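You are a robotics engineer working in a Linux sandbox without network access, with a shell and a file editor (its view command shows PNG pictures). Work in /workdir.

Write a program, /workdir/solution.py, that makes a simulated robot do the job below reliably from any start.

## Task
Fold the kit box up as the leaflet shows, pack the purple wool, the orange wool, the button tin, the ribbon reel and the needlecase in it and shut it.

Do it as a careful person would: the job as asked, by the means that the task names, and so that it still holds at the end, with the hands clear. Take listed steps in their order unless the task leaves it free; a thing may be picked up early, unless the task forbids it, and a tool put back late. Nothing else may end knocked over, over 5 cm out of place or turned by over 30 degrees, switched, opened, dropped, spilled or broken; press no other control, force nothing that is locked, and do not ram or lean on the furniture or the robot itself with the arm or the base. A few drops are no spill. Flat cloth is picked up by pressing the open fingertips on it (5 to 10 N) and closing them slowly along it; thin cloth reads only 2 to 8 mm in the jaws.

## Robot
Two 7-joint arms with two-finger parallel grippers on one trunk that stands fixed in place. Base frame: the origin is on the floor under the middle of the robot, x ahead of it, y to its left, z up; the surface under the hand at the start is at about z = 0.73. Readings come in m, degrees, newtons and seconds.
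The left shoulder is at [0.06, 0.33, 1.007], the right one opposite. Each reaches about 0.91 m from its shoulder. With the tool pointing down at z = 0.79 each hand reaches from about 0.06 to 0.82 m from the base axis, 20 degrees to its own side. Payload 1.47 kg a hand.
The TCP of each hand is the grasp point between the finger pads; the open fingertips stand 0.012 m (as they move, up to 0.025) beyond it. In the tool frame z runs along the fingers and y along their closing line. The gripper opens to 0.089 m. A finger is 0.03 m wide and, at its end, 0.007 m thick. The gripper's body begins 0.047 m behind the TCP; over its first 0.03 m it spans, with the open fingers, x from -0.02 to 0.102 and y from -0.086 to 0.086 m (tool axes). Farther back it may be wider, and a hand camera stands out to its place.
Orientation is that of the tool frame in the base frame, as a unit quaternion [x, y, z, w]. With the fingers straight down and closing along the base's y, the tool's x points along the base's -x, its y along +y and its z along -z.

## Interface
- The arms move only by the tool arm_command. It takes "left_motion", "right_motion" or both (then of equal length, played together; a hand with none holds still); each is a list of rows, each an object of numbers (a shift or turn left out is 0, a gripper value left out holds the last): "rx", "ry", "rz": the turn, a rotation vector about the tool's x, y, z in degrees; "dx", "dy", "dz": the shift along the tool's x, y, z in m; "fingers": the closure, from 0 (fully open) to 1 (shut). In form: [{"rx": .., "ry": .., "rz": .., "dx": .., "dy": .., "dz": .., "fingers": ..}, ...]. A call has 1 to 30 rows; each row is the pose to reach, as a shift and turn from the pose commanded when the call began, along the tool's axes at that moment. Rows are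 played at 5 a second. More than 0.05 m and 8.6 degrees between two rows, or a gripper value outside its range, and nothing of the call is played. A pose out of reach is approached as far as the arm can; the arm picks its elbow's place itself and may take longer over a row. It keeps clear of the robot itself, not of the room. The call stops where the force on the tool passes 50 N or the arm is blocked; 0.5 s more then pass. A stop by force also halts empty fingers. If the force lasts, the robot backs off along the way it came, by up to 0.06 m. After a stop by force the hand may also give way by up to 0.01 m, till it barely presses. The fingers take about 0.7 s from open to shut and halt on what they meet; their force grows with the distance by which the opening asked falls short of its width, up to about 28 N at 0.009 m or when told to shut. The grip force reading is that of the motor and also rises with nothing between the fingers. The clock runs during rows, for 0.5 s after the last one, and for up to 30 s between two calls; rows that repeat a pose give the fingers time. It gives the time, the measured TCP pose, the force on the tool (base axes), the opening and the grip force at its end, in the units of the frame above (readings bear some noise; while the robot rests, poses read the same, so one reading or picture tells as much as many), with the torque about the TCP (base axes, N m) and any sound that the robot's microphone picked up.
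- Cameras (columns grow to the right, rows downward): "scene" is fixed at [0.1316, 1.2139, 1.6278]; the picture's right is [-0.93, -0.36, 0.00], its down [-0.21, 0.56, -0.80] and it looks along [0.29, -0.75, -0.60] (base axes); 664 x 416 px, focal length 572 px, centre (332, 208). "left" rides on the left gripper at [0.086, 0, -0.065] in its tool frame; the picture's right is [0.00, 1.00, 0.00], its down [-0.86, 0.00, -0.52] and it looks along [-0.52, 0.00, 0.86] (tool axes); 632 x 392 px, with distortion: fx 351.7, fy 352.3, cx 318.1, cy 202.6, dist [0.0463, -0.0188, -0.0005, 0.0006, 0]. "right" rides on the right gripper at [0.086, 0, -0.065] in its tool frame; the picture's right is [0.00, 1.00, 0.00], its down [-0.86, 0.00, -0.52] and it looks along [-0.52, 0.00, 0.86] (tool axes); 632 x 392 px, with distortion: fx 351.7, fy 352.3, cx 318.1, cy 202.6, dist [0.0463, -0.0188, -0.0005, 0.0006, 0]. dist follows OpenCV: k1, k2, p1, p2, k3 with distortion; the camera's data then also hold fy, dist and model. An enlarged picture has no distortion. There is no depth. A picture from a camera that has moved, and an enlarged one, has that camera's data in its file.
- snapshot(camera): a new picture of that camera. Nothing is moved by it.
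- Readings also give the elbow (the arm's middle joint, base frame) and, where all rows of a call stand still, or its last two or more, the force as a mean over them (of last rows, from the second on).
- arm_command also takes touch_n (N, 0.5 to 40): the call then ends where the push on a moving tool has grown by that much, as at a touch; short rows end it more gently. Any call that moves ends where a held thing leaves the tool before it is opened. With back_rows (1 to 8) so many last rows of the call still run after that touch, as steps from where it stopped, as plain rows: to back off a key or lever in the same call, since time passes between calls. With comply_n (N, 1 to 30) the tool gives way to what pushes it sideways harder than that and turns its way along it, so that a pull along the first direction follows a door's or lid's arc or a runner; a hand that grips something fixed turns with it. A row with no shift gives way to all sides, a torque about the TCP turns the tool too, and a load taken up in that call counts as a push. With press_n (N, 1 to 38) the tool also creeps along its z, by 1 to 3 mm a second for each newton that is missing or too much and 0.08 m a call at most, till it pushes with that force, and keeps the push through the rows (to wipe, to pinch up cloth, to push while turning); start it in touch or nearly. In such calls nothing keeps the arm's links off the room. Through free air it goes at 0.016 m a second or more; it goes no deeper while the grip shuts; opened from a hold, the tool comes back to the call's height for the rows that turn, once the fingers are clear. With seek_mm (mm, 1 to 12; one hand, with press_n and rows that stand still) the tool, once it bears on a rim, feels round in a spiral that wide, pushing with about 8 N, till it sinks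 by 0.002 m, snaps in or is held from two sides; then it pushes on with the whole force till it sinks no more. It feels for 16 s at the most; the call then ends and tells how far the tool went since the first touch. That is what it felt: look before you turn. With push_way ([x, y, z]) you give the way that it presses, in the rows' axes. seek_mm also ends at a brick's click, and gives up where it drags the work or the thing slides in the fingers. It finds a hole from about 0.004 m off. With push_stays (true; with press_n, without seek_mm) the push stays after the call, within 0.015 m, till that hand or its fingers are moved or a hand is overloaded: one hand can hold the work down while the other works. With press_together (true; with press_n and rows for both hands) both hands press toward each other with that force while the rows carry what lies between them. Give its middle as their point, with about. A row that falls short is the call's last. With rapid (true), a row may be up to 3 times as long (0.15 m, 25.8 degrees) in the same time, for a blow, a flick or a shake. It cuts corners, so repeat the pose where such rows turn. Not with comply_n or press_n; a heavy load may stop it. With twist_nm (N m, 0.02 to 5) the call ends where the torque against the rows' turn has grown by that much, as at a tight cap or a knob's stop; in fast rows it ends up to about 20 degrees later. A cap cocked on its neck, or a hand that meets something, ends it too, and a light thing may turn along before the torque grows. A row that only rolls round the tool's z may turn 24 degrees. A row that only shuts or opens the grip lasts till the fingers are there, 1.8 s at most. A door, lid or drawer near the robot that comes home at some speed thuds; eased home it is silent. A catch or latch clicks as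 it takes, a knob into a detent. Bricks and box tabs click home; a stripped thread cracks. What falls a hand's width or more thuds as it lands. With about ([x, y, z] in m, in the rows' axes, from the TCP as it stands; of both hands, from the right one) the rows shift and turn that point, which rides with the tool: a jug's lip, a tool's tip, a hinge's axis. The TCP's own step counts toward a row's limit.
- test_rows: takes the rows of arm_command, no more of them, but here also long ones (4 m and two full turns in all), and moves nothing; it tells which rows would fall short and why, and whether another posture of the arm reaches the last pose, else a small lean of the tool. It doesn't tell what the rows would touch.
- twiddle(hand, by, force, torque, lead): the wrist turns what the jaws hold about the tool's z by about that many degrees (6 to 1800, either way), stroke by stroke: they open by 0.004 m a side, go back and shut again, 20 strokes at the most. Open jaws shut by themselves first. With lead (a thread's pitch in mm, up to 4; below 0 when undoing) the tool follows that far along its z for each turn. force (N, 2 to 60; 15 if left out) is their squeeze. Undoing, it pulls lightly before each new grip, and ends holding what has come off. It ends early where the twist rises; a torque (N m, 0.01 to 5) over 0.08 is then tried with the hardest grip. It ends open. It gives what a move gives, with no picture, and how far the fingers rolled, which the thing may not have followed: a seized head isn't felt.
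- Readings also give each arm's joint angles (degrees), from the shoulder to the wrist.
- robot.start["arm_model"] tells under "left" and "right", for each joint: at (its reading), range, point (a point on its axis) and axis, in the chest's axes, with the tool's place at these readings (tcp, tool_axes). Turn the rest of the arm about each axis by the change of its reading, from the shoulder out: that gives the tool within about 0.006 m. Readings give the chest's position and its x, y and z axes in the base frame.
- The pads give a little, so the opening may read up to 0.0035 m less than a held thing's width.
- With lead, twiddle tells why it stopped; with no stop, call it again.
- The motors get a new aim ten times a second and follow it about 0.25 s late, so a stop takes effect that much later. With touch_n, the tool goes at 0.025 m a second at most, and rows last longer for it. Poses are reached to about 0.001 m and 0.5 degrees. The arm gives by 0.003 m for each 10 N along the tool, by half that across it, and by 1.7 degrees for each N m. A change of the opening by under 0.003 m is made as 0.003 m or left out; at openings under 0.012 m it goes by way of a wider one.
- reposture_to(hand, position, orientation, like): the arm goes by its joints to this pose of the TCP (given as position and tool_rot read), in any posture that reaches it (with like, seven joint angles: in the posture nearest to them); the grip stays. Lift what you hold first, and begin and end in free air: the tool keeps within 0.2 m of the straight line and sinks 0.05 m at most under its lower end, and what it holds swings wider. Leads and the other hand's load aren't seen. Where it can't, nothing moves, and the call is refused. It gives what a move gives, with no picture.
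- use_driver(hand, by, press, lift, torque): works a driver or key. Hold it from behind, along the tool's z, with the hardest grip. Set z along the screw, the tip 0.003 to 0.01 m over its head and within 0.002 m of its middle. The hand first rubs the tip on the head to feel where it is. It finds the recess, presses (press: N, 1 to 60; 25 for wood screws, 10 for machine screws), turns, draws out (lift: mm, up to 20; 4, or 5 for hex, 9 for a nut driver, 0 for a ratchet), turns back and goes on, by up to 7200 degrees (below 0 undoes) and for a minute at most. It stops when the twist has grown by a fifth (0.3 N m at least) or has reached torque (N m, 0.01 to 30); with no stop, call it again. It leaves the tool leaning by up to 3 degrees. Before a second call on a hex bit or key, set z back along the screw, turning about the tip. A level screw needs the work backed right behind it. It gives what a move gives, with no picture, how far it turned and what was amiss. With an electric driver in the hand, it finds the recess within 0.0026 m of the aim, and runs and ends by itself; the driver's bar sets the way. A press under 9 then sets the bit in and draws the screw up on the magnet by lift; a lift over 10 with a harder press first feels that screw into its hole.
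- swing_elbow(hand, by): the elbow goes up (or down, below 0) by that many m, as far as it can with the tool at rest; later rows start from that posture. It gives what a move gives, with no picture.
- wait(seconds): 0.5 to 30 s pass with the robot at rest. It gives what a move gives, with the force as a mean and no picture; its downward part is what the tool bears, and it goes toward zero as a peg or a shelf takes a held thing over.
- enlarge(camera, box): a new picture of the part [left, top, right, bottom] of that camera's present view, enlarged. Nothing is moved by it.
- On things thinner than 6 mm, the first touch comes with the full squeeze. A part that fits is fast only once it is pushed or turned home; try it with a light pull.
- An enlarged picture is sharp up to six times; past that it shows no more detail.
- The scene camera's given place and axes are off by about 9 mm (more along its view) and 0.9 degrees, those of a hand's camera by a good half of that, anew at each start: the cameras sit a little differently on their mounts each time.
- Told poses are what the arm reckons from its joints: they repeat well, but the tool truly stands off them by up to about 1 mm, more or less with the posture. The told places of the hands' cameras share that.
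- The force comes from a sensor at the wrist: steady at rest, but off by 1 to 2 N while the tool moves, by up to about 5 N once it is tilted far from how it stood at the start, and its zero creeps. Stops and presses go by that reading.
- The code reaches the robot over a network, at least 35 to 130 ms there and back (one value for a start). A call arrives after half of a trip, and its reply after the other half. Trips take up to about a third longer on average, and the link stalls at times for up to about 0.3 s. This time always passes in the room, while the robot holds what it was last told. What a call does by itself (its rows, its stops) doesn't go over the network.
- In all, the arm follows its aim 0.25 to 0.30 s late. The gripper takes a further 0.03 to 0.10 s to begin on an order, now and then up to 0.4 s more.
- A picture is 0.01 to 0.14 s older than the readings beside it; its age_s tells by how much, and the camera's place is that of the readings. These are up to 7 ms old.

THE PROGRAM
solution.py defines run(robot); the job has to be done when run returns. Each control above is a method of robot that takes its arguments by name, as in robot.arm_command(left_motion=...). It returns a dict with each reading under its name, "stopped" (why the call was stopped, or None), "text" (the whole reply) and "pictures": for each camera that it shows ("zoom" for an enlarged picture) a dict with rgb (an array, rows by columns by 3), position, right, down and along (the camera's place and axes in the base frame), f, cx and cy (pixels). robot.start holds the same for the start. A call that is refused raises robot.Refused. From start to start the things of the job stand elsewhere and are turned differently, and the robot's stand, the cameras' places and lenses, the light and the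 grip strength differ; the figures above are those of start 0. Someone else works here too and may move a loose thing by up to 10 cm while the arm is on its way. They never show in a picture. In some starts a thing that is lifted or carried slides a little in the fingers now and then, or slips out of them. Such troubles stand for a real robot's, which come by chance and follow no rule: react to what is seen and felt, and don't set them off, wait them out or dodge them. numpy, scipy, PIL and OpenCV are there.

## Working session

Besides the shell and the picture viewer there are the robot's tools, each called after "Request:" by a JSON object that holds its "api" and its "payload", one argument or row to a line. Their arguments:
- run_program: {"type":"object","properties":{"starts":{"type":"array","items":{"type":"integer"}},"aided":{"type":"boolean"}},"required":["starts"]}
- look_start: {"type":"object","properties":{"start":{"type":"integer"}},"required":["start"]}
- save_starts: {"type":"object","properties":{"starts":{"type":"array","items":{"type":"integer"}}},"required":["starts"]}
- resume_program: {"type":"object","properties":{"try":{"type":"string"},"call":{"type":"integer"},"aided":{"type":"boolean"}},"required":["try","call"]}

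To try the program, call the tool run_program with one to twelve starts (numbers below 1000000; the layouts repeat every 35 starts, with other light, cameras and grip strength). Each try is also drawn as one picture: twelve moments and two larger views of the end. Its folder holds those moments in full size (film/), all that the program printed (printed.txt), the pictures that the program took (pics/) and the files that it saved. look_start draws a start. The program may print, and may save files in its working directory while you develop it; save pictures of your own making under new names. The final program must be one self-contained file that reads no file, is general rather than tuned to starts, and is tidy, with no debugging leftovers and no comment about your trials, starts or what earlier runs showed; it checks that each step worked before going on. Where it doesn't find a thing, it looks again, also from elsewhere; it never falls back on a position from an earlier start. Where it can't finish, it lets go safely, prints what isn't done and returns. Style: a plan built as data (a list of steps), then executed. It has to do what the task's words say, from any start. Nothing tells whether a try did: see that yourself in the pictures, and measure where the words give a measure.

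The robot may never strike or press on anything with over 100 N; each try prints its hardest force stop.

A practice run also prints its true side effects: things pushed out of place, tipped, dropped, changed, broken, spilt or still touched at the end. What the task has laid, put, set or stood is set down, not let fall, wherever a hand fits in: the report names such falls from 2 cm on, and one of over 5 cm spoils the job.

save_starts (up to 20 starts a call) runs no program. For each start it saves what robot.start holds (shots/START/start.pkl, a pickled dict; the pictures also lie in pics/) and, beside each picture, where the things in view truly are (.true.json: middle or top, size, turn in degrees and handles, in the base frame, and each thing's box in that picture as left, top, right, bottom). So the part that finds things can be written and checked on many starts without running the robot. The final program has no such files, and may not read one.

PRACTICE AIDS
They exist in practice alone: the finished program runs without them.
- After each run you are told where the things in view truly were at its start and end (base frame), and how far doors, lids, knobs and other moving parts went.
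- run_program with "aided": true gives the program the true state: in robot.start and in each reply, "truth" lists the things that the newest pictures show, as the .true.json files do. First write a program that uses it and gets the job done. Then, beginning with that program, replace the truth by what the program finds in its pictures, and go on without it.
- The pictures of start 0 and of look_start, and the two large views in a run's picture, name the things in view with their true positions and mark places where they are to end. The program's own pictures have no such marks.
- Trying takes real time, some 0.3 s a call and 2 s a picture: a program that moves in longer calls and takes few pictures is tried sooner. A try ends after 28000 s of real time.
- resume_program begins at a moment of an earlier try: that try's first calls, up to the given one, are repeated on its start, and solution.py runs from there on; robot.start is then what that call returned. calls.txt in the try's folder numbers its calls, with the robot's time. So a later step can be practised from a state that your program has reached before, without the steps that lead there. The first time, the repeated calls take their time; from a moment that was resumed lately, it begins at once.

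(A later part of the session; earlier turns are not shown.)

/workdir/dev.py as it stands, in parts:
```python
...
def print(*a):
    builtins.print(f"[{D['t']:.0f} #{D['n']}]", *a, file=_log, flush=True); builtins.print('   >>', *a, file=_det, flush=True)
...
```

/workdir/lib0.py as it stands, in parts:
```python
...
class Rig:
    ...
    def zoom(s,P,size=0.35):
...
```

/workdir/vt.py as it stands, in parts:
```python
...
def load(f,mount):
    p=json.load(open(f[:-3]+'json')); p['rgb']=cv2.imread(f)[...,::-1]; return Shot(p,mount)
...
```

```bash
cd /workdir && cat src/5_fold*; cat build.py dev.py lg.sh vt.py
```

```text
# ---------------------------------------------------------------- folding

class Crease:
    """Poses in the plane square to a crease: so far out from it and so far up."""

    def __init__(self, box, name, width, camera, opening):
        self.box, self.width, self.camera, self.opening = box, width, camera, opening
        self.root, self.outward = (vec(*pair, 0) for pair in PANELS[name][1:3])

    def pad(self, out, up, opening=None, lean=0.0, side=1):
        """Puts the pad of the outer finger there, or with side -1 that of the inner one."""
        opening = opening or self.opening
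        return pose(self.box, self.root + self.outward * out + UP * up, tool(self.camera, *self.outward[:2] * lean),
                    opening, self.outward * side, (0, opening / 2))

    def behind(self, angle, lean=0.0):
        """The outer pad on the back of the panel as it stands at that angle."""
        out = 0.75 * self.width
        return self.pad(out * cos(angle) + 1.5 * sin(angle), 1.5 + out * sin(angle) - 1.5 * cos(angle), lean=lean)


def lift_edge(job, hand, crease):
    """Presses a finger's pad on the edge of a flat panel and swings it up."""
    arms, edge, radius, force = job.arms, crease.width, crease.width - 5, 10
    for _ in range(3):
        arms.travel(hand, crease.pad(edge + 7, 7, lean=3))
        through = crease.pad(edge + 7, -5, lean=3)
        if not arms.go(hand, through, step=3, touch=2):
            continue
        level = arms.aim[hand].position[2] - through.position[2] - 7
        arms.go(hand, crease.pad(edge + 5, level, lean=3), crease.pad(edge, level, lean=3), step=4)
        arms.press(hand, crease.box.rot.apply(-crease.outward), force, 7)
        arc = [crease.pad(radius * cos(angle), level + radius * sin(angle), lean=3)
               for angle in (0, 1.5, 3.5, 6, 9, 12, 16, *range(20, 66, 5))]
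        arms.aim[hand] = arc[0]
        arms.go(hand, *arc[1:])
        if np.linalg.norm(arms.force(hand)) > 0.3 * force:
            return
    raise Trouble('the edge slips off the finger')


def bend_over(job, hand, crease, angle, lean=0.0, force=None):
    """Bends a lifted panel over so far that it springs back to where it belongs."""
    arms = job.arms
    arms.go(hand, *(crease.behind(a, lean) for a in np.linspace(90, angle, 9)), step=7, dwell=1)
    if force:
        arms.press(hand, crease.box.rot.apply(DOWN - 0.3 * crease.outward), force, 26)
    arms.go(hand, *(crease.behind(a, lean) for a in np.linspace(angle, 80, 6)[1:]),
            crease.pad(20, 45, lean=lean), crease.pad(20, 85, lean=lean), dwell=1)
    arms.sync(hand)


def raise_sides(job):
    for side in (1, -1):
        if job.folds.get(('side', side), 0) < 75:
            crease = Crease(job.box, ('side', side), 48.5, 90, 80)
            lift_edge(job, 'left', crease)
            bend_over(job, 'left', crease, 160, force=31)
            job.folds.update({('side', side): 90, ('ear', side, 1): -37, ('ear', side, -1): -37})
    require(job, 75, 105, ('side', 1), ('side', -1))


def turn_ears(job, end):
    """Sweeps the two ears at one end inward with the shut fingertips, well past square."""
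    hand = other(job.hold.hand)

    def tip(side, u, beyond, lean, height=14):
        return pose(job.box, (side * u, end * (73.3 + beyond), height), tool(0, side * lean, 30 * end), 0,
                    (0, -end, 0), (0, 7))

    for side in (1, -1):
        if job.folds['ear', side, end] < 65:
            job.arms.travel(hand, tip(side, 165, 26, 8))
            job.arms.go(hand, *(tip(side, *at) for at in ((135, 38, 8), (100, 42, 8), (77, 34, 8))), step=14)
            job.arms.go(hand, *(tip(side, *at) for at in ((58, 15, 2), (53, -3, -3), (53, -28, -8), (62, -37, -8))),
                        step=12, dwell=16)
            job.arms.go(hand, *(tip(side, *at) for at in ((50, -25, -8), (50, -3, -3), (50, 22, 0), (50, 22, 0, 85))),
                        step=20)
            job.folds['ear', side, end] = 86
    require(job, 65, 115, ('ear', 1, end), ('ear', -1, end))


def crease_front(job):
    """Raises the front wall and creases its upper half over the ears."""
    crease = Crease(job.box, 'front', 102, 0, 80)

    def behind(angle, opening=30):
        return crease.pad(2 * cos(angle) - 38 * sin(angle) - 2, 52 + 38 * cos(angle) + 2 * sin(angle), opening, 12)

    lift_edge(job, 'right', crease)
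    job.arms.go('right', crease.pad(22, 88, 50, 8), behind(0, 35), step=8, dwell=1)
    job.arms.go('right', *map(behind, (15, 30, 45, 60, 75)), dwell=3)
    job.arms.go('right', *map(behind, (60, 45, 30, 15)), crease.pad(20, 92, 30, 12), crease.pad(60, 105, 30, 20), step=12)
    job.folds.update(front=48, top=29, inner=2)
    job.arms.rise('right', 170)
    require(job, 25, 80, 'front')


def lock_front(job):
    """Rolls the inner wall down with one finger while the other backs the front wall, and clicks its tabs home."""
    arms, crease = job.arms, Crease(job.box, 'front', 102, 0, 50)

    def rolled(angle, lean, opening=None, radius=36):
        out, up = 3 * cos(angle) - radius * sin(angle) - 4, 52 + radius * cos(angle) + 3 * sin(angle)
        return crease.pad(out, up, opening or (1.5 - out) / cos(lean), lean, -1)

    def astride(v, height, opening):
        return pose(job.box, (0, v, height), tool(0), opening)

    arms.travel('right', crease.pad(80, 62, 50, 45, -1), 170)
    arms.go('right', crease.pad(50, 76, 50, 45, -1), crease.pad(20, 86, 50, 45, -1), rolled(20, 45, 50, 38),
            rolled(45, 45, 55, 38), rolled(70, 42, 58, 38), step=12, dwell=1)
    for angle, lean in ((90, 33), (110, 24), (130, 16), (150, 8), (165, 3)):
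        arms.go('right', rolled(angle, lean), step=6, turn=4, dwell=1)
    arms.go('right', astride(-64, 20, 30), astride(-63.5, 3, 31), step=4, dwell=2)
    for place in ((-65, 3, 22), (-67, 4, 0), (-70, 7, 0), (-73, 10, 0), (-72.5, 5, 12)):
        arms.go('right', astride(*place), step=3, dwell=3)
    arms.go('right', astride(-72.5, 12, 30), astride(-73, 65, 30), astride(-73, 62, 0), dwell=2)
    arms.go('right', astride(-73, 56, 0), step=3)
    arms.press('right', DOWN, 22, 12)
    arms.sync('right')
    arms.rise('right', 130)
    job.folds.update({name: 90 for name in ('front', 'top', 'inner', ('side', 1), ('side', -1), ('ear', 1, -1),
                                            ('ear', -1, -1))})
    require(job, 80, 100, 'front')


def fold_wings(job):
    for side in (1, -1):
        if job.folds.get(('wing', side), 0) < 78:
            crease = Crease(job.box, ('wing', side), 41, 90, 80)
            lift_edge(job, 'left', crease)
            bend_over(job, 'left', crease, 184)
            job.folds['wing', side] = 90
    require(job, 78, 110, ('wing', 1), ('wing', -1))


def fold_flap(job):
    lift_edge(job, 'left', Crease(job.box, 'flap', 40.3, 0, 80))
    bend_over(job, 'left', Crease(job.box, 'flap', 40.3, 0, 30), 118, lean=15)
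    job.folds['flap'] = 54
    require(job, 30, 80, 'flap')


def raise_back(job):
    """Takes the lid by a wing and stands the back wall up; it springs back half way."""
    def on_wing(angle, opening, back=0):
        rot = tool(-90, 0, 50 - angle)
        point = vec(92, 76.5 + 125 * cos(angle) - 20 * sin(angle), 1.5 + 125 * sin(angle) + 20 * cos(angle))
        return pose(job.box, point - rot.apply(UP * back), rot, opening)

    arms = job.arms
    arms.travel('left', on_wing(0, 36, 150))
    arms.go('left', on_wing(0, 36))
    arms.go('left', on_wing(0, 0), dwell=1)
    if not 1 < arms.opening('left') < 6:
        raise Trouble('the wing is not in the grip')
    arms.go('left', *(on_wing(angle, 0) for angle in (*range(6, 91, 6), 94)), dwell=14)
    arms.go('left', *(on_wing(angle, 0) for angle in range(86, 49, -6)), dwell=1)
    arms.go('left', on_wing(50, 30), on_wing(50, 30), on_wing(50, 30, 120), dwell=1)
    job.folds['back'] = 39
    require(job, 22, 100, 'back')


def shut(job):
    """The left hand pushes the lid over and holds it while the right one tucks its flap in behind the front wall."""
    arms = job.arms
    look_at_box(job)
    box = job.box

    def behind_lid(back, lid, out, lean, opening=0):
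        angle = back + lid
        point = (0, 76.5 + 49.1 * cos(back) + out * cos(angle) + 1.5 * sin(angle),
                 1.5 + 49.1 * sin(back) + out * sin(angle) - 1.5 * cos(angle))
        touching = 7 if angle + lean < 180 else 0 if opening else -7
        return pose(box, point, tool(0, 0, lean), opening, (0, -1, 0), (0, opening / 2 + touching))

    def astride(ajar, opening=80):
        lean = ajar + np.degrees(np.arcsin((11.7 * cos(ajar) - 2 * sin(ajar)) / opening))
        return pose(box, (0, 78.5, 40.4), tool(0, 0, lean), opening, (0, 1, 0), (0, opening / 2))

    def in_front(v, height, lean):
        return pose(box, (0, v, height), tool(-90, 0, -lean), 0, (0, 1, 0), (15, 7))

    def on_flap(ajar, flap, deeper, lean):
        angle = flap - ajar
        return in_front(76.5 - 143.1 * cos(ajar) - 26 * cos(angle) - 1.5 * sin(angle) + deeper,
                        50.6 + 143.1 * sin(ajar) - 26 * sin(angle) + 1.5 * cos(angle), lean)

    arms.travel('left', pose(box, (0, 320, 70), tool(0, 0, 50)), 230)
    pin(job, 'right', pose(box, (0, -77.5, 52), tool(-90, 0, -20), 0, (0, 1, 0), (9, 0)), 18)
    arms.go('left', pose(box, (0, 300, 45), tool(0, 0, 50)), *(behind_lid(back, 0, 120, 50) for back in range(20, 91, 10)),
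            *(behind_lid(90, *at) for at in ((10, 100, 50), (22, 85, 48), (35, 80, 45), (48, 80, 36))), step=20, dwell=1)
    arms.go('left', *(behind_lid(90, *at) for at in ((48, 80, 32, 30), (52, 80, 30, 60), (58, 80, 27, 86))), dwell=1)
    arms.go('left', astride(30, 86), astride(30), step=6, turn=3, dwell=1)
    unpin(job, 'right')
    arms.go('right', raised(arms.aim['right'], 3), in_front(-112, 62, 20), in_front(-112, 125, 12), on_flap(30, 35, 0, 8))
    arms.move(left=[astride(24)], right=[on_flap(24, 45, 0, 8)], step=6, dwell=1)
    arms.go('right', *(on_flap(24, *at) for at in ((60, 0, 8), (75, 1, 6), (90, 3, 4), (105, 5, 2), (114, 7, 1))),
            step=3, dwell=1)
    arms.move(left=[astride(ajar) for ajar in (20, 16, 12)],
              right=[on_flap(ajar, 90 + ajar, 7, 1) for ajar in (20, 16, 12)], step=2, dwell=1)
    arms.go('right', in_front(-80, 60, 1), in_front(-110, 90, 10), step=8)
    arms.go('left', astride(6), astride(-1), step=4, turn=1.5, dwell=10)
    arms.go('left', astride(4), astride(10, 88), step=4, turn=2, dwell=1)
    arms.rise('left', 130)
    arms.travel('left', PARKED['left'])
    job.folds.update(back=90, lid=90, flap=90)
    require(job, 84, 100, 'lid')


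# ---------------------------------------------------------------- the plan

Step = namedtuple('Step', 'what hold action arguments', defaults=[()])
PLAN = [
    Step('find the flat box', None, find_blank),
    Step('measure the blank where it lies', None, calibrate, [FIRST_VIEWS]),
    Step('make room for folding', None, make_room),
    Step('lay the blank square', None, square_blank),
    Step('measure the blank at the work place', None, calibrate, [FULL_VIEWS]),
    Step('raise the side walls', BASE_BY_RIGHT, raise_sides),
    Step('turn in the front ears', BASE_BY_LEFT, turn_ears, [-1]),
    Step('raise the front wall', BASE_BY_LEFT, crease_front),
    Step('roll the front wall over and lock it', BASE_BY_LEFT, lock_front),
    Step('turn in the back ears', FRONT_WALL, turn_ears, [1]),
    Step('fold the wings', LID, fold_wings),
    Step('fold the flap', LID, fold_flap),
    Step('raise the back wall', TRAY, raise_back),
    *(Step(f'pack the {name}', None, pack, [name]) for name in THINGS),
    Step('shut the lid', None, shut),
]
ATTEMPTS = 3


def let_go(job):
    """Frees the box and brings both hands up clear of it."""
    with suppress(Trouble):
        take_hold(job, None)
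    for hand in HANDS:
        with suppress(Trouble):
            job.arms.sync(hand)
            job.arms.fingers(hand, min(max(job.arms.aim[hand].opening, job.arms.opening(hand) + 10), WIDEST))
            job.arms.rise(hand, 200)


def carry_out(job, step):
    for _ in range(ATTEMPTS):
        try:
            take_hold(job, step.hold)
            step.action(job, *step.arguments)
            return True
        except Trouble as trouble:
            print(f'{step.what}: {trouble}')
            let_go(job)
    return False


def run(robot):
    job = Job(robot)
    for number, step in enumerate(PLAN):
        if not carry_out(job, step):
            print('Not done:', '; '.join(step.what for step in PLAN[number:]))
            return
    job.arms.travel('right', PARKED['right'])
    print('The box is folded, packed and shut.')
"""build.py final | build.py [truebox] [truefolds] [until=..] [from=RUN:step]"""
import sys,glob,pickle,base64,py_compile
src=''.join(open(f).read() for f in sorted(glob.glob('/workdir/src/[1-9]*.py')))
A=sys.argv[1:]; kv=dict(a.split('=',1) for a in A if '=' in a)
if 'final' not in A:
    state=None
    if 'from' in kv:
        run,what=kv['from'].split(':'); d=glob.glob(f'/workdir/runs/{run}*'); assert len(d)==1,d
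        s=[s for s in pickle.load(open(d[0]+'/states.pkl','rb')) if what in s['what']][0]
        state=base64.b64encode(pickle.dumps(s)).decode(); print('resume',d[0].split('/')[-1],'call',s['n'],s['what'])
    src+=open('/workdir/dev.py').read().replace('__file__','_logged.__code__.co_filename')+f"TRUE_BOX={'truebox' in A}; TRUE_FOLDS={'truefolds' in A}; UNTIL={kv.get('until')!r}\nSTATE={state!r}\n"
if 'exp' in kv: src+=open('/workdir/'+kv['exp']).read()
open('/workdir/solution.py','w').write(src); py_compile.compile('/workdir/solution.py',doraise=True)


# ================================================================ development overlay
import builtins, inspect, pickle, base64, traceback, time
_log = open('log.txt', 'w'); _det = open('detail.txt', 'w')
D = dict(n=0, truth={}, cur={}, old={}, job=None, t=0, states=[], shots=[])
def print(*a):
    builtins.print(f"[{D['t']:.0f} #{D['n']}]", *a, file=_log, flush=True); builtins.print('   >>', *a, file=_det, flush=True)
_NM = {'front wall': 'front', 'wall top': 'top', 'inner wall': 'inner', 'back wall': 'back', 'lid': 'lid', 'lid flap': 'flap'}
for _w, _s in (('left', -1), ('right', 1)):
    _NM.update({_w + ' side': ('side', _s), _w + ' lid wing': ('wing', _s), _w + ' front ear': ('ear', _s, -1), _w + ' back ear': ('ear', _s, 1)})
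def _short(k): return k[:3] if isinstance(k, str) else k[0][0] + ''.join('+' if x > 0 else '-' for x in k[1:])
def _tf(name):
    t = D['truth'].get(name)
    return t and Frame(*np.array(t['centre'][:2]) * 1000, t['yaw'])
def _tfolds(src='truth'): return {_NM[n[8:]]: t['now'] for n, t in D[src].items() if n[8:] in _NM}
def _err(F, name='kit box', span=360):
    G = _tf(name)
    return '' if not G or not F else 'err(%.1f %.1f %.1f)' % (*G.into(F.origin)[:2], wrap(F.yaw - G.yaw, span))
def _note(r):
    if r.get('truth') is not None:
        D['cur'] = {t['name']: t for t in r['truth']}; D['truth'].update(D['cur'])
    D['t'] = r.get('time_s', D['t'])
_call = Arms.call
def _logged(self, control, **kw):
    r = _call(self, control, **kw); D['n'] += 1; _note(r)
    who = [f for f in inspect.stack(0)[1:9] if f.function not in ('play', 'move', 'go', '<dictcomp>', '_logged', 'call', 'carry_out', 'run', '_carry', '_run') and f.filename == __file__ if True]
    B = D['job'].box if D['job'] and D['job'].box else ROOM
    o = f"#{D['n']} {D['t']:.1f} " + '<'.join(f'{f.function}:{f.lineno}' for f in who[:2])
    if control != 'snapshot':
        for h in HANDS:
            f = B.rot.inv().apply(r.get(h + '_mean force', r[h + '_contact_force']))
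            if np.linalg.norm(f) > 1.2: o += f" {h[0].upper()}(%.0f %.0f %.0f)" % tuple(f)
            if h + '_motion' in kw: o += f" w{r[h + '_opening'] * 1000:.1f}"
    for k, v in _tfolds('cur').items():
        if abs(v - D['old'].get(k, 0)) > 1.5: o += f' {_short(k)}={v:.0f}'; D['old'][k] = v
    for k in ('kit box', *THINGS):
        t = D['cur'].get(k)
        if t:
            now = np.r_[np.array(t['centre']) * 1000, t['yaw'], t['tilt']]
            if np.abs(now - D['old'].get(k, now + 9)).max() > 1.5:
                D['old'][k] = now; G = _tf('kit box')
                p = G.into(now[:3]) if k != 'kit box' and G and np.linalg.norm(G.origin - now[:3]) < 130 else now[:3] - (0, 0, TABLE)
                o += f' {k[:3].upper()}[%.0f %.0f %.0f y%.0f t%.0f]' % (*p, *now[3:])
    if r.get('stopped'): o += ' STOP ' + r['stopped'][11:75]
    o += ''.join(' ' + l[:150] for l in r.get('text', '').split('\n') if 'heard' in l or 'out of reach' in l)
    builtins.print(o, file=_det, flush=True)
    if control == 'snapshot' and D['job']:
        j = D['job']; fr = lambda F: F and (*F.origin[:2], F.yaw)
        D['shots'].append(dict(n=D['n'], hand=kw['camera'], who=[f.function for f in who], box=fr(j.box), folds=dict(j.folds), mount=self.mounts[kw['camera']].copy(),
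                               truth=dict(D['truth']), cur=list(D['cur']), tfolds=_tfolds(), things={k: fr(v) for k, v in j.things.items()}, step=D.get('step')))
        pickle.dump(D['shots'], open('shots.pkl', 'wb'))
    return r
Arms.call = _logged
_fit = fit
def fit(shots, frame, folds, *a, **k):
    out = _fit(shots, frame, folds, *a, **k)
    print('  fit %.0f %.0f %.1f' % (*out[0].origin[:2], out[0].yaw), _err(out[0]), out[2], '/', out[3])
    return out
_likeliest = likeliest_fold
def likeliest_fold(shot, frame, folds, name, *a):
    x = _likeliest(shot, frame, folds, name, *a); t = _tfolds().get(name)
    print('  fold', name, x, 'true', t)
    return t if TRUE_FOLDS and t is not None else x
_find = find_thing
def find_thing(shot, name, middle, half, *a):
    F = _find(shot, name, middle, half, *a)
    if half < 200 or not F: print('  thing', name, F and np.round([*F.origin[:2], F.yaw]), _err(F, name, 180))
    return F
_recognise = recognise
def recognise(job, shot, folds):
    ok = _recognise(job, shot, folds); G = _tf('kit box')
    if TRUE_BOX and G and not (ok and job.box.near(G, 4, 2)):
        print('  ** box replaced by the truth'); job.box = G; job.folds = {**folds, **{k: v for k, v in _tfolds().items() if k in folds}}; return True
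    return ok
_HOLDS = [None, BASE_BY_RIGHT, BASE_BY_LEFT, FRONT_WALL, LID, TRAY]
_carry = carry_out
def carry_out(job, step):
    fr = lambda F: F and (*F.origin[:2], F.yaw); D['step'] = step.what
    D['states'].append(dict(what=step.what, n=D['n'], box=fr(job.box), folds=dict(job.folds), things={k: fr(v) for k, v in job.things.items()},
        hold=[i for i, h in enumerate(_HOLDS) if h is job.hold][0], mounts={h: m.copy() for h, m in job.arms.mounts.items()},
        aim={h: (p.position, p.rot.as_quat(), p.opening) for h, p in job.arms.aim.items()}, truth=dict(D['truth']),
        extra={k: v for k, v in vars(job).items() if k not in ('arms', 'box', 'folds', 'things', 'hold') and not isinstance(v, (Frame, Grasp))}))
    pickle.dump(D['states'], open('states.pkl', 'wb'))
    if UNTIL and UNTIL in step.what: raise SystemExit
    print('==', step.what, '(cpu %.0f)' % time.process_time())
    return _carry(job, step)
_Job = Job
def Job(robot):
    job = D['job'] = _Job(robot); _note(robot.start)
    if STATE:
        s = pickle.loads(base64.b64decode(STATE)); D['n'] = s['n']; D['truth'] = {**s['truth'], **D['truth']}
        job.box = s['box'] and Frame(*s['box']); job.folds = s['folds']; job.things = {k: Frame(*v) for k, v in s['things'].items()}; job.hold = _HOLDS[s['hold']]
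        vars(job).update(s['extra'])
        for h in HANDS:
            job.arms.mounts[h][:] = s['mounts'][h]; p, q, w = s['aim'][h]; job.arms.aim[h] = Pose(p, Rotation.from_quat(q), w)
        del PLAN[:[x.what for x in PLAN].index(s['what'])]
    return job
_run = run
def run(robot):
    try: _run(robot)
    except SystemExit: pass
    except Exception: print(traceback.format_exc()[-900:])
    print('end', ' '.join(f'{_short(k)}={v:.0f}' for k, v in _tfolds().items()))
#!/bin/bash
# lg.sh run [pattern-to-start]
for d in /workdir/runs/$1*; do echo "--- ${d##*/}"; sed -n "/${2:-==}/,\$p" $d/log.txt | cut -c1-130 | sed 's/ (cpu.*//' | grep -v "${3:-thing }"; done
import glob,json,sys,time,numpy as np,cv2
for f in ('src/1_model.py','src/2_vision.py'): exec(open('/workdir/'+f).read())
from lay import truth as truth0
def load(f,mount):
    p=json.load(open(f[:-3]+'json')); p['rgb']=cv2.imread(f)[...,::-1]; return Shot(p,mount)
CEN={'':(0,0),'front wall':(0,-101.1),'wall top':(0,-129),'inner wall':(0,-156.6),'back wall':(0,101),'lid':(0,197),'lid flap':(0,289),'left side':(-120.8,0),'right side':(120.8,0),'left front ear':(-121.4,-102),'right front ear':(121.4,-102),'left back ear':(-121.4,102),'right back ear':(121.4,102)}
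def tframe(L):
    P=[];Q=[]
    for t in L:
        k=t['name'][8:]
        if t['name'].startswith('kit box') and k in CEN and abs(t.get('now',0))<2: P.append(CEN[k]);Q.append(t['centre'][:2])
    P=np.array(P);Q=np.array(Q)*1000;p=(P-P.mean(0))@[1,1j];q=(Q-Q.mean(0))@[1,1j];a=np.angle((q*p.conj()).sum(),deg=True)
    return Frame(*(Q.mean(0)-spin(a).apply([*P.mean(0),0])[:2]),a)
err=lambda F,G: np.round([*G.into(F.origin)[:2],wrap(F.yaw-G.yaw)],1)
def draw(shot,F,folds,k=2):
    im=cv2.resize(shot.rgb[...,::-1].clip(0,255).astype(np.uint8),None,fx=k,fy=k)
    for _,_,px,_ in silhouette(shot,layout(F,folds)):
        for q in px: cv2.circle(im,np.int32((q+0.5)*k).tolist(),1,(0,0,255),-1)
    return im
if __name__=='__main__':
    for d in sorted(glob.glob('runs/047_*')):
        s=int(d.split('start')[1]); L=sorted(glob.glob(d+'/pics/*_left.png'))[1:]; R=sorted(glob.glob(d+'/pics/*_right.png'))[1:]
        m={h:np.zeros(6) for h in HANDS}; t=time.time(); T=truth0(s); o=f'{s:2d}'
        if len(R)>=8:
            G=tframe(json.load(open(d+'/truth_c.json'))+json.load(open(d+'/truth_d.json')))
            S=[load(f,m['left']) for f in L[-3:]]+[load(f,m['right']) for f in R[-2:]]
            F,_,n=fit(S,Frame(*(G.origin[:2]+3),G.yaw+1),{},None,list(m.values()))
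            o+=f' cal {err(F,G)} {n}'
        for k in (0,1):
            o+='\n   '
            for i,nm in enumerate(THINGS):
                G=Frame(*np.array(T[nm]['centre'][:2])*1000,T[nm]['yaw'])
                F=find_thing(load(R[0],m['right']),nm,(640,-80),330) if k==0 else find_thing(load(R[1+i],m['right']),nm,G.origin,130)
                o+=' None' if F is None else ' (%.1f %.1f %s)'%(*(F.origin-G.origin)[:2],'%.0f'%wrap(F.yaw-G.yaw,180) if i in(0,1,4) else '')
        print(o,'%.1fs'%(time.time()-t))
```

```bash
cd /workdir && ls -t pics | head -50; ls runs | tail -8; ls runs/060*start0 ; ./lg.sh 060_start0; nproc
```

```text
m.png
m1.png
rect.png
b.png
a.png
all2.png
all1.png
all0.png
056_start30
056_start6
057_start8
058_start6
059_start6
060_start0
060_start30
060_start6
calls.txt
detail.txt
film
film.png
log.txt
pics
printed.txt
shots.pkl
solution.py
states.pkl
--- 060_start0
[0 #0] == find the flat box
[10 #5]   fit 496 284 -51.6 err(4.8 3.9 -0.6) 735 / 1570
[10 #5] == measure the blank where it lies
[25 #16]   fit 491 285 -51.3 err(0.5 0.4 -0.3) 3585 / 3795
[25 #16] == make room for folding
[95 #65] == lay the blank square
[101 #69]   fit 491 285 -51.3 err(0.4 0.7 -0.3) 1325 / 1400
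[136 #85]   fit 465 182 -17.1 err(-0.4 -0.0 -0.1) 1475 / 1545
[166 #100]   fit 481 168 -4.8 err(0.3 -0.1 0.2) 1485 / 1555
[166 #100] == measure the blank at the work place
[196 #123]   fit 481 168 -4.7 err(-0.0 -0.3 0.3) 5210 / 6050
[196 #123] == raise the side walls
[208 #130]   fit 481 167 -4.7 err(-0.5 -0.6 0.3) 770 / 855
[259 #152]   fit 483 168 -4.9 err(-0.1 -0.3 0.1) 525 / 915
[259 #152]   fold ('side', 1) 93.0 true 92.2
[259 #152]   fold ('side', -1) 93.0 true 92.3
[259 #152] == turn in the front ears
[274 #160]   fit 479 168 -5.3 err(-0.1 3.0 -0.3) 910 / 1250
[310 #174]   fit 478 167 -5.3 err(-0.8 2.4 -0.3) 920 / 1245
[310 #174]   fold ('ear', 1, -1) 84.0 true 86.0
[310 #174]   fold ('ear', -1, -1) 81.0 true 86.0
[310 #174] == raise the front wall
[358 #199]   fit 479 168 -5.3 err(-1.2 1.7 -0.3) 1595 / 2045
[358 #199]   fold front 45.0 true 46.8
[358 #199] == roll the front wall over and lock it
[399 #222]   fit 479 168 -5.6 err(-1.7 2.3 -0.6) 855 / 1115
[399 #222]   fold front 129.0 true 89.4
[399 #222] == turn in the back ears
[411 #230]   fit 475 168 -5.4 err(-0.1 -0.8 -0.4) 595 / 880
[447 #244]   fit 475 168 -5.4 err(-1.0 -0.6 -0.4) 480 / 660
[447 #244]   fold ('ear', 1, 1) 33.0 true 86.1
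[447 #244]   fold ('ear', -1, 1) 30.0 true 86.8
[447 #244] == fold the wings
[461 #253]   fit 476 170 -5.4 err(-0.2 0.4 -0.4) 820 / 920
[510 #277]   fit 476 171 -5.4 err(-0.0 0.7 -0.4) 460 / 665
[510 #277]   fold ('wing', 1) 93.0 true 90.1
[510 #277]   fold ('wing', -1) 96.0 true 90.1
[510 #277] == fold the flap
[536 #289]   fit 475 172 -5.6 err(-1.0 2.1 -0.6) 450 / 595
[536 #289]   fold flap 60.0 true 53.8
[536 #289] == raise the back wall
[549 #298]   fit 475 164 -5.8 err(0.1 -2.0 -0.8) 335 / 795
[549 #298]   fit 475 164 -5.7 err(0.2 -1.6 -0.7) 335 / 810
[549 #298]   ** box replaced by the truth
[574 #308]   fit 475 165 -5.6 err(0.1 -0.7 0.4) 565 / 1020
[574 #308]   fold back 39.0 true 39.5
[574 #308] == pack the purple wool
[620 #338]   fit 472 167 -5.3 err(-1.7 2.7 0.7) 110 / 180
[620 #338]   fit 459 133 16.5 err(-10.7 -31.8 22.5) 20 / 465
[620 #338]   ** box replaced by the truth
[631 #344]   fit 472 167 -5.6 err(-1.4 1.5 0.4) 410 / 525
[631 #344] == pack the orange wool
[646 #354]   fit 472 171 -5.4 err(-1.6 5.6 0.6) 145 / 340
[646 #354]   fit 472 171 -5.5 err(-1.6 5.6 0.5) 145 / 330
[646 #354]   ** box replaced by the truth
[656 #360]   fit 472 166 -5.6 err(-1.4 1.0 0.4) 415 / 555
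[656 #360] == pack the button tin
[695 #387]   fit 471 163 -2.9 err(-1.6 -2.5 3.1) 120 / 235
[695 #387]   fit 487 123 -30.8 err(17.9 -40.2 -24.8) 45 / 485
[695 #387]   ** box replaced by the truth
[707 #393]   fit 472 167 -5.6 err(-1.4 1.5 0.4) 440 / 550
[707 #393] == pack the ribbon reel
[726 #405]   fit 472 163 -3.6 err(-1.1 -2.2 2.4) 95 / 305
[726 #405]   fit 456 144 8.3 err(-15.2 -22.3 14.3) 65 / 440
[726 #405]   ** box replaced by the truth
[738 #411]   fit 472 166 -5.6 err(-1.1 0.9 0.4) 440 / 565
[738 #411] == pack the needlecase
[750 #420]   fit 472 166 -5.8 err(-1.3 1.3 0.2) 155 / 270
[750 #420]   fit 468 124 -40.5 err(-0.8 -41.8 -34.5) 30 / 535
[750 #420]   ** box replaced by the truth
[761 #426]   fit 472 166 -5.7 err(-1.4 0.9 0.3) 455 / 590
[761 #426] == shut the lid
[764 #429]   fit 472 166 -5.6 err(-0.7 1.1 0.4) 470 / 600
[812 #450]   fit 473 165 -5.6 err(-1.0 2.2 0.4) 735 / 825
[812 #450]   fold lid 87.0 true 94.1
[817 #452] The box is folded, packed and shut.
[817 #452] end fro=89 top=92 e--=90 inn=87 s-=90 e+-=90 s+=90 bac=88 e-+=90 e++=90 lid=94 w-=90 w+=89 fla=86
2
```

View /workdir/runs/060_start0/film.png

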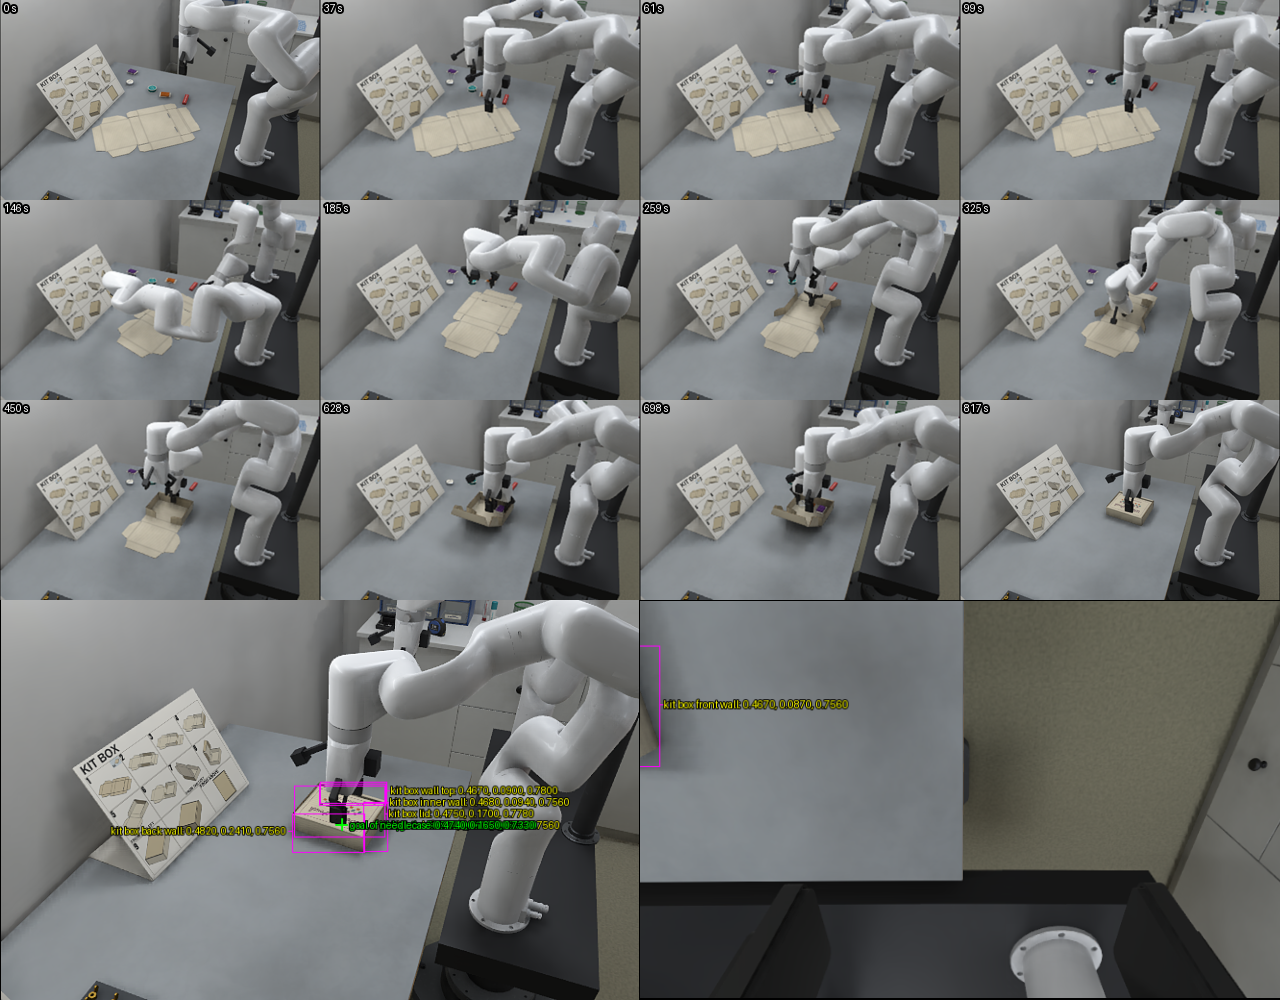

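```bash
cd /workdir && ls runs/*/pics/*zoom* 2>/dev/null | head; cat runs/060_start0/printed.txt | head; python3 - <<'E'
import pickle
S=pickle.load(open('runs/060_start0/shots.pkl','rb'))
import glob
P=sorted(glob.glob('runs/060_start0/pics/*.png'));print(len(S),len(P),P[:6])
for s in S: print(s['n'],s['hand'],s['who'][:3],s['step'])
E
```

```text
runs/003_start6/pics/001_zoom.json
runs/003_start6/pics/001_zoom.png
runs/003_start6/pics/004_zoom.json
runs/003_start6/pics/004_zoom.png
runs/003_start6/pics/005_zoom.json
runs/003_start6/pics/005_zoom.png
runs/003_start6/pics/006_zoom.json
runs/003_start6/pics/006_zoom.png
runs/003_start6/pics/007_zoom.json
runs/003_start6/pics/007_zoom.png
60 63 ['runs/060_start0/pics/000_left.png', 'runs/060_start0/pics/000_right.png', 'runs/060_start0/pics/000_scene.png', 'runs/060_start0/pics/007_left.png', 'runs/060_start0/pics/010_left.png', 'runs/060_start0/pics/013_left.png']
5 left ['look', 'find_blank'] find the flat box
8 left ['look', 'calibrate'] measure the blank where it lies
10 left ['look', 'calibrate'] measure the blank where it lies
13 left ['look', 'calibrate'] measure the blank where it lies
16 left ['look', 'calibrate'] measure the blank where it lies
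21 right ['look', 'survey', 'make_room'] make room for folding
24 right ['look', 'approach', 'put_aside'] make room for folding
26 right ['look', 'approach', 'put_aside'] make room for folding
37 right ['look', 'survey', 'make_room'] make room for folding
40 right ['look', 'approach', 'put_aside'] make room for folding
51 right ['look', 'survey', 'make_room'] make room for folding
54 right ['look', 'approach', 'put_aside'] make room for folding
65 right ['look', 'survey', 'make_room'] make room for folding
69 left ['look', 'find_blank', 'square_blank'] lay the blank square
85 left ['look', 'find_blank', 'square_blank'] lay the blank square
100 left ['look', 'find_blank', 'square_blank'] lay the blank square
104 right ['look', 'calibrate'] measure the blank at the work place
107 right ['look', 'calibrate'] measure the blank at the work place
110 right ['look', 'calibrate'] measure the blank at the work place
115 left ['look', 'calibrate'] measure the blank at the work place
118 left ['look', 'calibrate'] measure the blank at the work place
120 left ['look', 'calibrate'] measure the blank at the work place
123 left ['look', 'calibrate'] measure the blank at the work place
130 left ['look', 'look_at_box', 'take_hold'] raise the side walls
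152 left ['look', 'look_at_box', 'require'] raise the side walls
160 right ['look', 'look_at_box', 'take_hold'] turn in the front ears
174 right ['look', 'look_at_box', 'require'] turn in the front ears
199 right ['look', 'look_at_box', 'require'] raise the front wall
222 right ['look', 'look_at_box', 'require'] roll the front wall over and lock it
230 left ['look', 'look_at_box', 'take_hold'] turn in the back ears
244 left ['look', 'look_at_box', 'require'] turn in the back ears
253 left ['look', 'look_at_box', 'take_hold'] fold the wings
277 left ['look', 'look_at_box', 'require'] fold the wings
289 left ['look', 'look_at_box', 'require'] fold the flap
298 left ['look', 'look_at_box', 'take_hold'] raise the back wall
308 left ['look', 'look_at_box', 'require'] raise the back wall
315 right ['look', 'approach', 'pack'] pack the purple wool
319 right ['look', 'survey', 'pack'] pack the purple wool
322 right ['look', 'approach', 'put_aside'] pack the purple wool
332 right ['look', 'approach', 'pack'] pack the purple wool
338 right ['look', 'pack'] pack the purple wool
344 right ['look', 'pack'] pack the purple wool
348 right ['look', 'approach', 'pack'] pack the orange wool
354 right ['look', 'pack'] pack the orange wool
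360 right ['look', 'pack'] pack the orange wool
364 right ['look', 'approach', 'pack'] pack the button tin
368 right ['look', 'survey', 'pack'] pack the button tin
371 right ['look', 'approach', 'put_aside'] pack the button tin
381 right ['look', 'approach', 'pack'] pack the button tin
387 right ['look', 'pack'] pack the button tin
393 right ['look', 'pack'] pack the button tin
397 right ['look', 'approach', 'pack'] pack the ribbon reel
399 right ['look', 'approach', 'pack'] pack the ribbon reel
405 right ['look', 'pack'] pack the ribbon reel
411 right ['look', 'pack'] pack the ribbon reel
414 right ['look', 'approach', 'pack'] pack the needlecase
420 right ['look', 'pack'] pack the needlecase
426 right ['look', 'pack'] pack the needlecase
429 right ['look', 'look_at_box', 'shut'] shut the lid
450 right ['look', 'look_at_box', 'require'] shut the lid
```

```bash
cd /workdir && python3 -c "
from PIL import Image; import glob
for f in sorted(glob.glob('runs/*/pics/*zoom.png')): print(f, Image.open(f).size)"
```

```text
runs/003_start6/pics/001_zoom.png (664, 416)
runs/003_start6/pics/004_zoom.png (632, 389)
runs/003_start6/pics/005_zoom.png (632, 389)
runs/003_start6/pics/006_zoom.png (632, 389)
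runs/003_start6/pics/007_zoom.png (632, 389)
runs/004_start6/pics/003_zoom.png (632, 389)
runs/004_start6/pics/004_zoom.png (632, 389)
runs/004_start6/pics/005_zoom.png (632, 389)
runs/004_start6/pics/006_zoom.png (632, 389)
runs/004_start6/pics/012_zoom.png (632, 389)
runs/004_start6/pics/013_zoom.png (632, 389)
runs/004_start6/pics/014_zoom.png (632, 389)
runs/004_start6/pics/015_zoom.png (632, 389)
runs/005_start8/pics/015_zoom.png (632, 389)
runs/005_start8/pics/018_zoom.png (632, 389)
runs/007_start8/pics/007_zoom.png (664, 416)
runs/007_start8/pics/024_zoom.png (664, 416)
runs/007_start8/pics/027_zoom.png (664, 416)
runs/013_start8/pics/026_zoom.png (664, 416)
runs/013_start8/pics/030_zoom.png (664, 416)
runs/013_start8/pics/048_zoom.png (664, 416)
runs/014_start8/pics/027_zoom.png (664, 416)
runs/014_start8/pics/031_zoom.png (664, 416)
runs/015_start8/pics/020_zoom.png (664, 416)
runs/015_start8/pics/050_zoom.png (664, 416)
runs/015_start8/pics/058_zoom.png (664, 416)
runs/019_start8/pics/041_zoom.png (664, 416)
runs/019_start8/pics/047_zoom.png (664, 416)
runs/020_start8/pics/028_zoom.png (664, 416)
runs/020_start8/pics/053_zoom.png (664, 416)
runs/020_start8/pics/056_zoom.png (664, 416)
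runs/021_start8/pics/040_zoom.png (664, 416)
runs/024_start8/pics/073_zoom.png (664, 416)
runs/025_start8/pics/059_zoom.png (632, 389)
runs/025_start8/pics/061_zoom.png (632, 389)
runs/027_start8/pics/080_zoom.png (632, 389)
runs/027_start8/pics/085_zoom.png (632, 389)
runs/027_start8/pics/087_zoom.png (632, 389)
runs/027_start8/pics/092_zoom.png (632, 389)
runs/027_start8/pics/096_zoom.png (632, 389)
runs/027_start8/pics/099_zoom.png (632, 389)
runs/027_start8/pics/103_zoom.png (632, 389)
runs/027_start8/pics/108_zoom.png (632, 389)
runs/027_start8/pics/110_zoom.png (632, 389)
runs/029_start8/pics/142_zoom.png (664, 416)
runs/031_start8/pics/090_zoom.png (664, 416)
runs/034_start8/pics/072_zoom.png (664, 416)
runs/035_start8/pics/074_zoom.png (664, 416)
runs/036_start8/pics/075_zoom.png (664, 416)
runs/036_start8/pics/097_zoom.png (664, 416)
runs/037_start8/pics/096_zoom.png (632, 389)
runs/037_start8/pics/097_zoom.png (632, 389)
runs/040_start8/pics/165_zoom.png (664, 416)
runs/041_start8/pics/225_zoom.png (664, 416)
runs/044_start8/pics/226_zoom.png (664, 416)
runs/046_start8/pics/222_zoom.png (664, 416)
```

```bash
cd /workdir && python3 -c "
from PIL import Image
fs=['runs/003_start6/pics/00%d_zoom.png'%k for k in (4,5,6,7)]
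m=Image.new('RGB',(1264,778))
for i,f in enumerate(fs): m.paste(Image.open(f),(632*(i%2),389*(i//2)))
m.save('pics/leaf.png')"
```

```text
(no output)
```

View /workdir/pics/leaf.png

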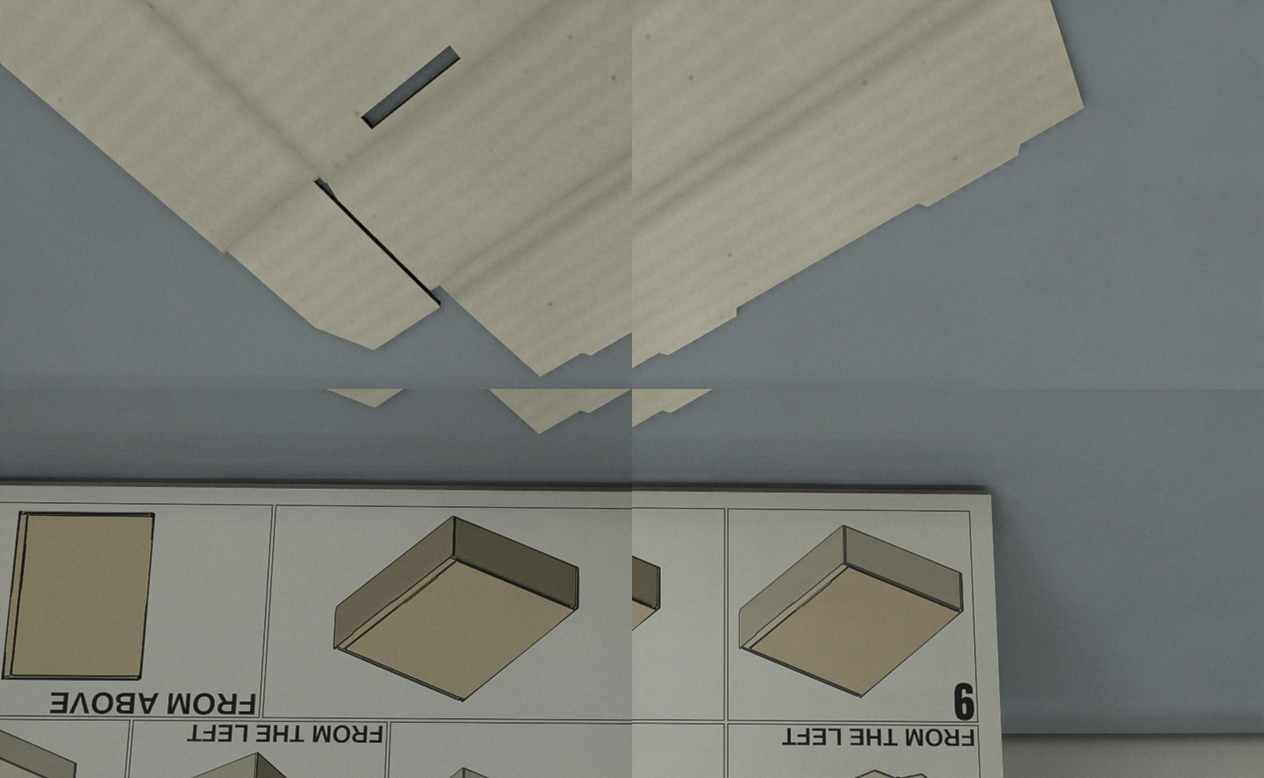

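```bash
cd /workdir && python3 -c "
from PIL import Image
fs=['runs/004_start6/pics/%03d_zoom.png'%k for k in (12,13,14,15)]
m=Image.new('RGB',(1264,778))
for i,f in enumerate(fs): m.paste(Image.open(f),(632*(i%2),389*(i//2)))
m.rotate(180).save('pics/leaf.png')"
```

```text
(no output)
```

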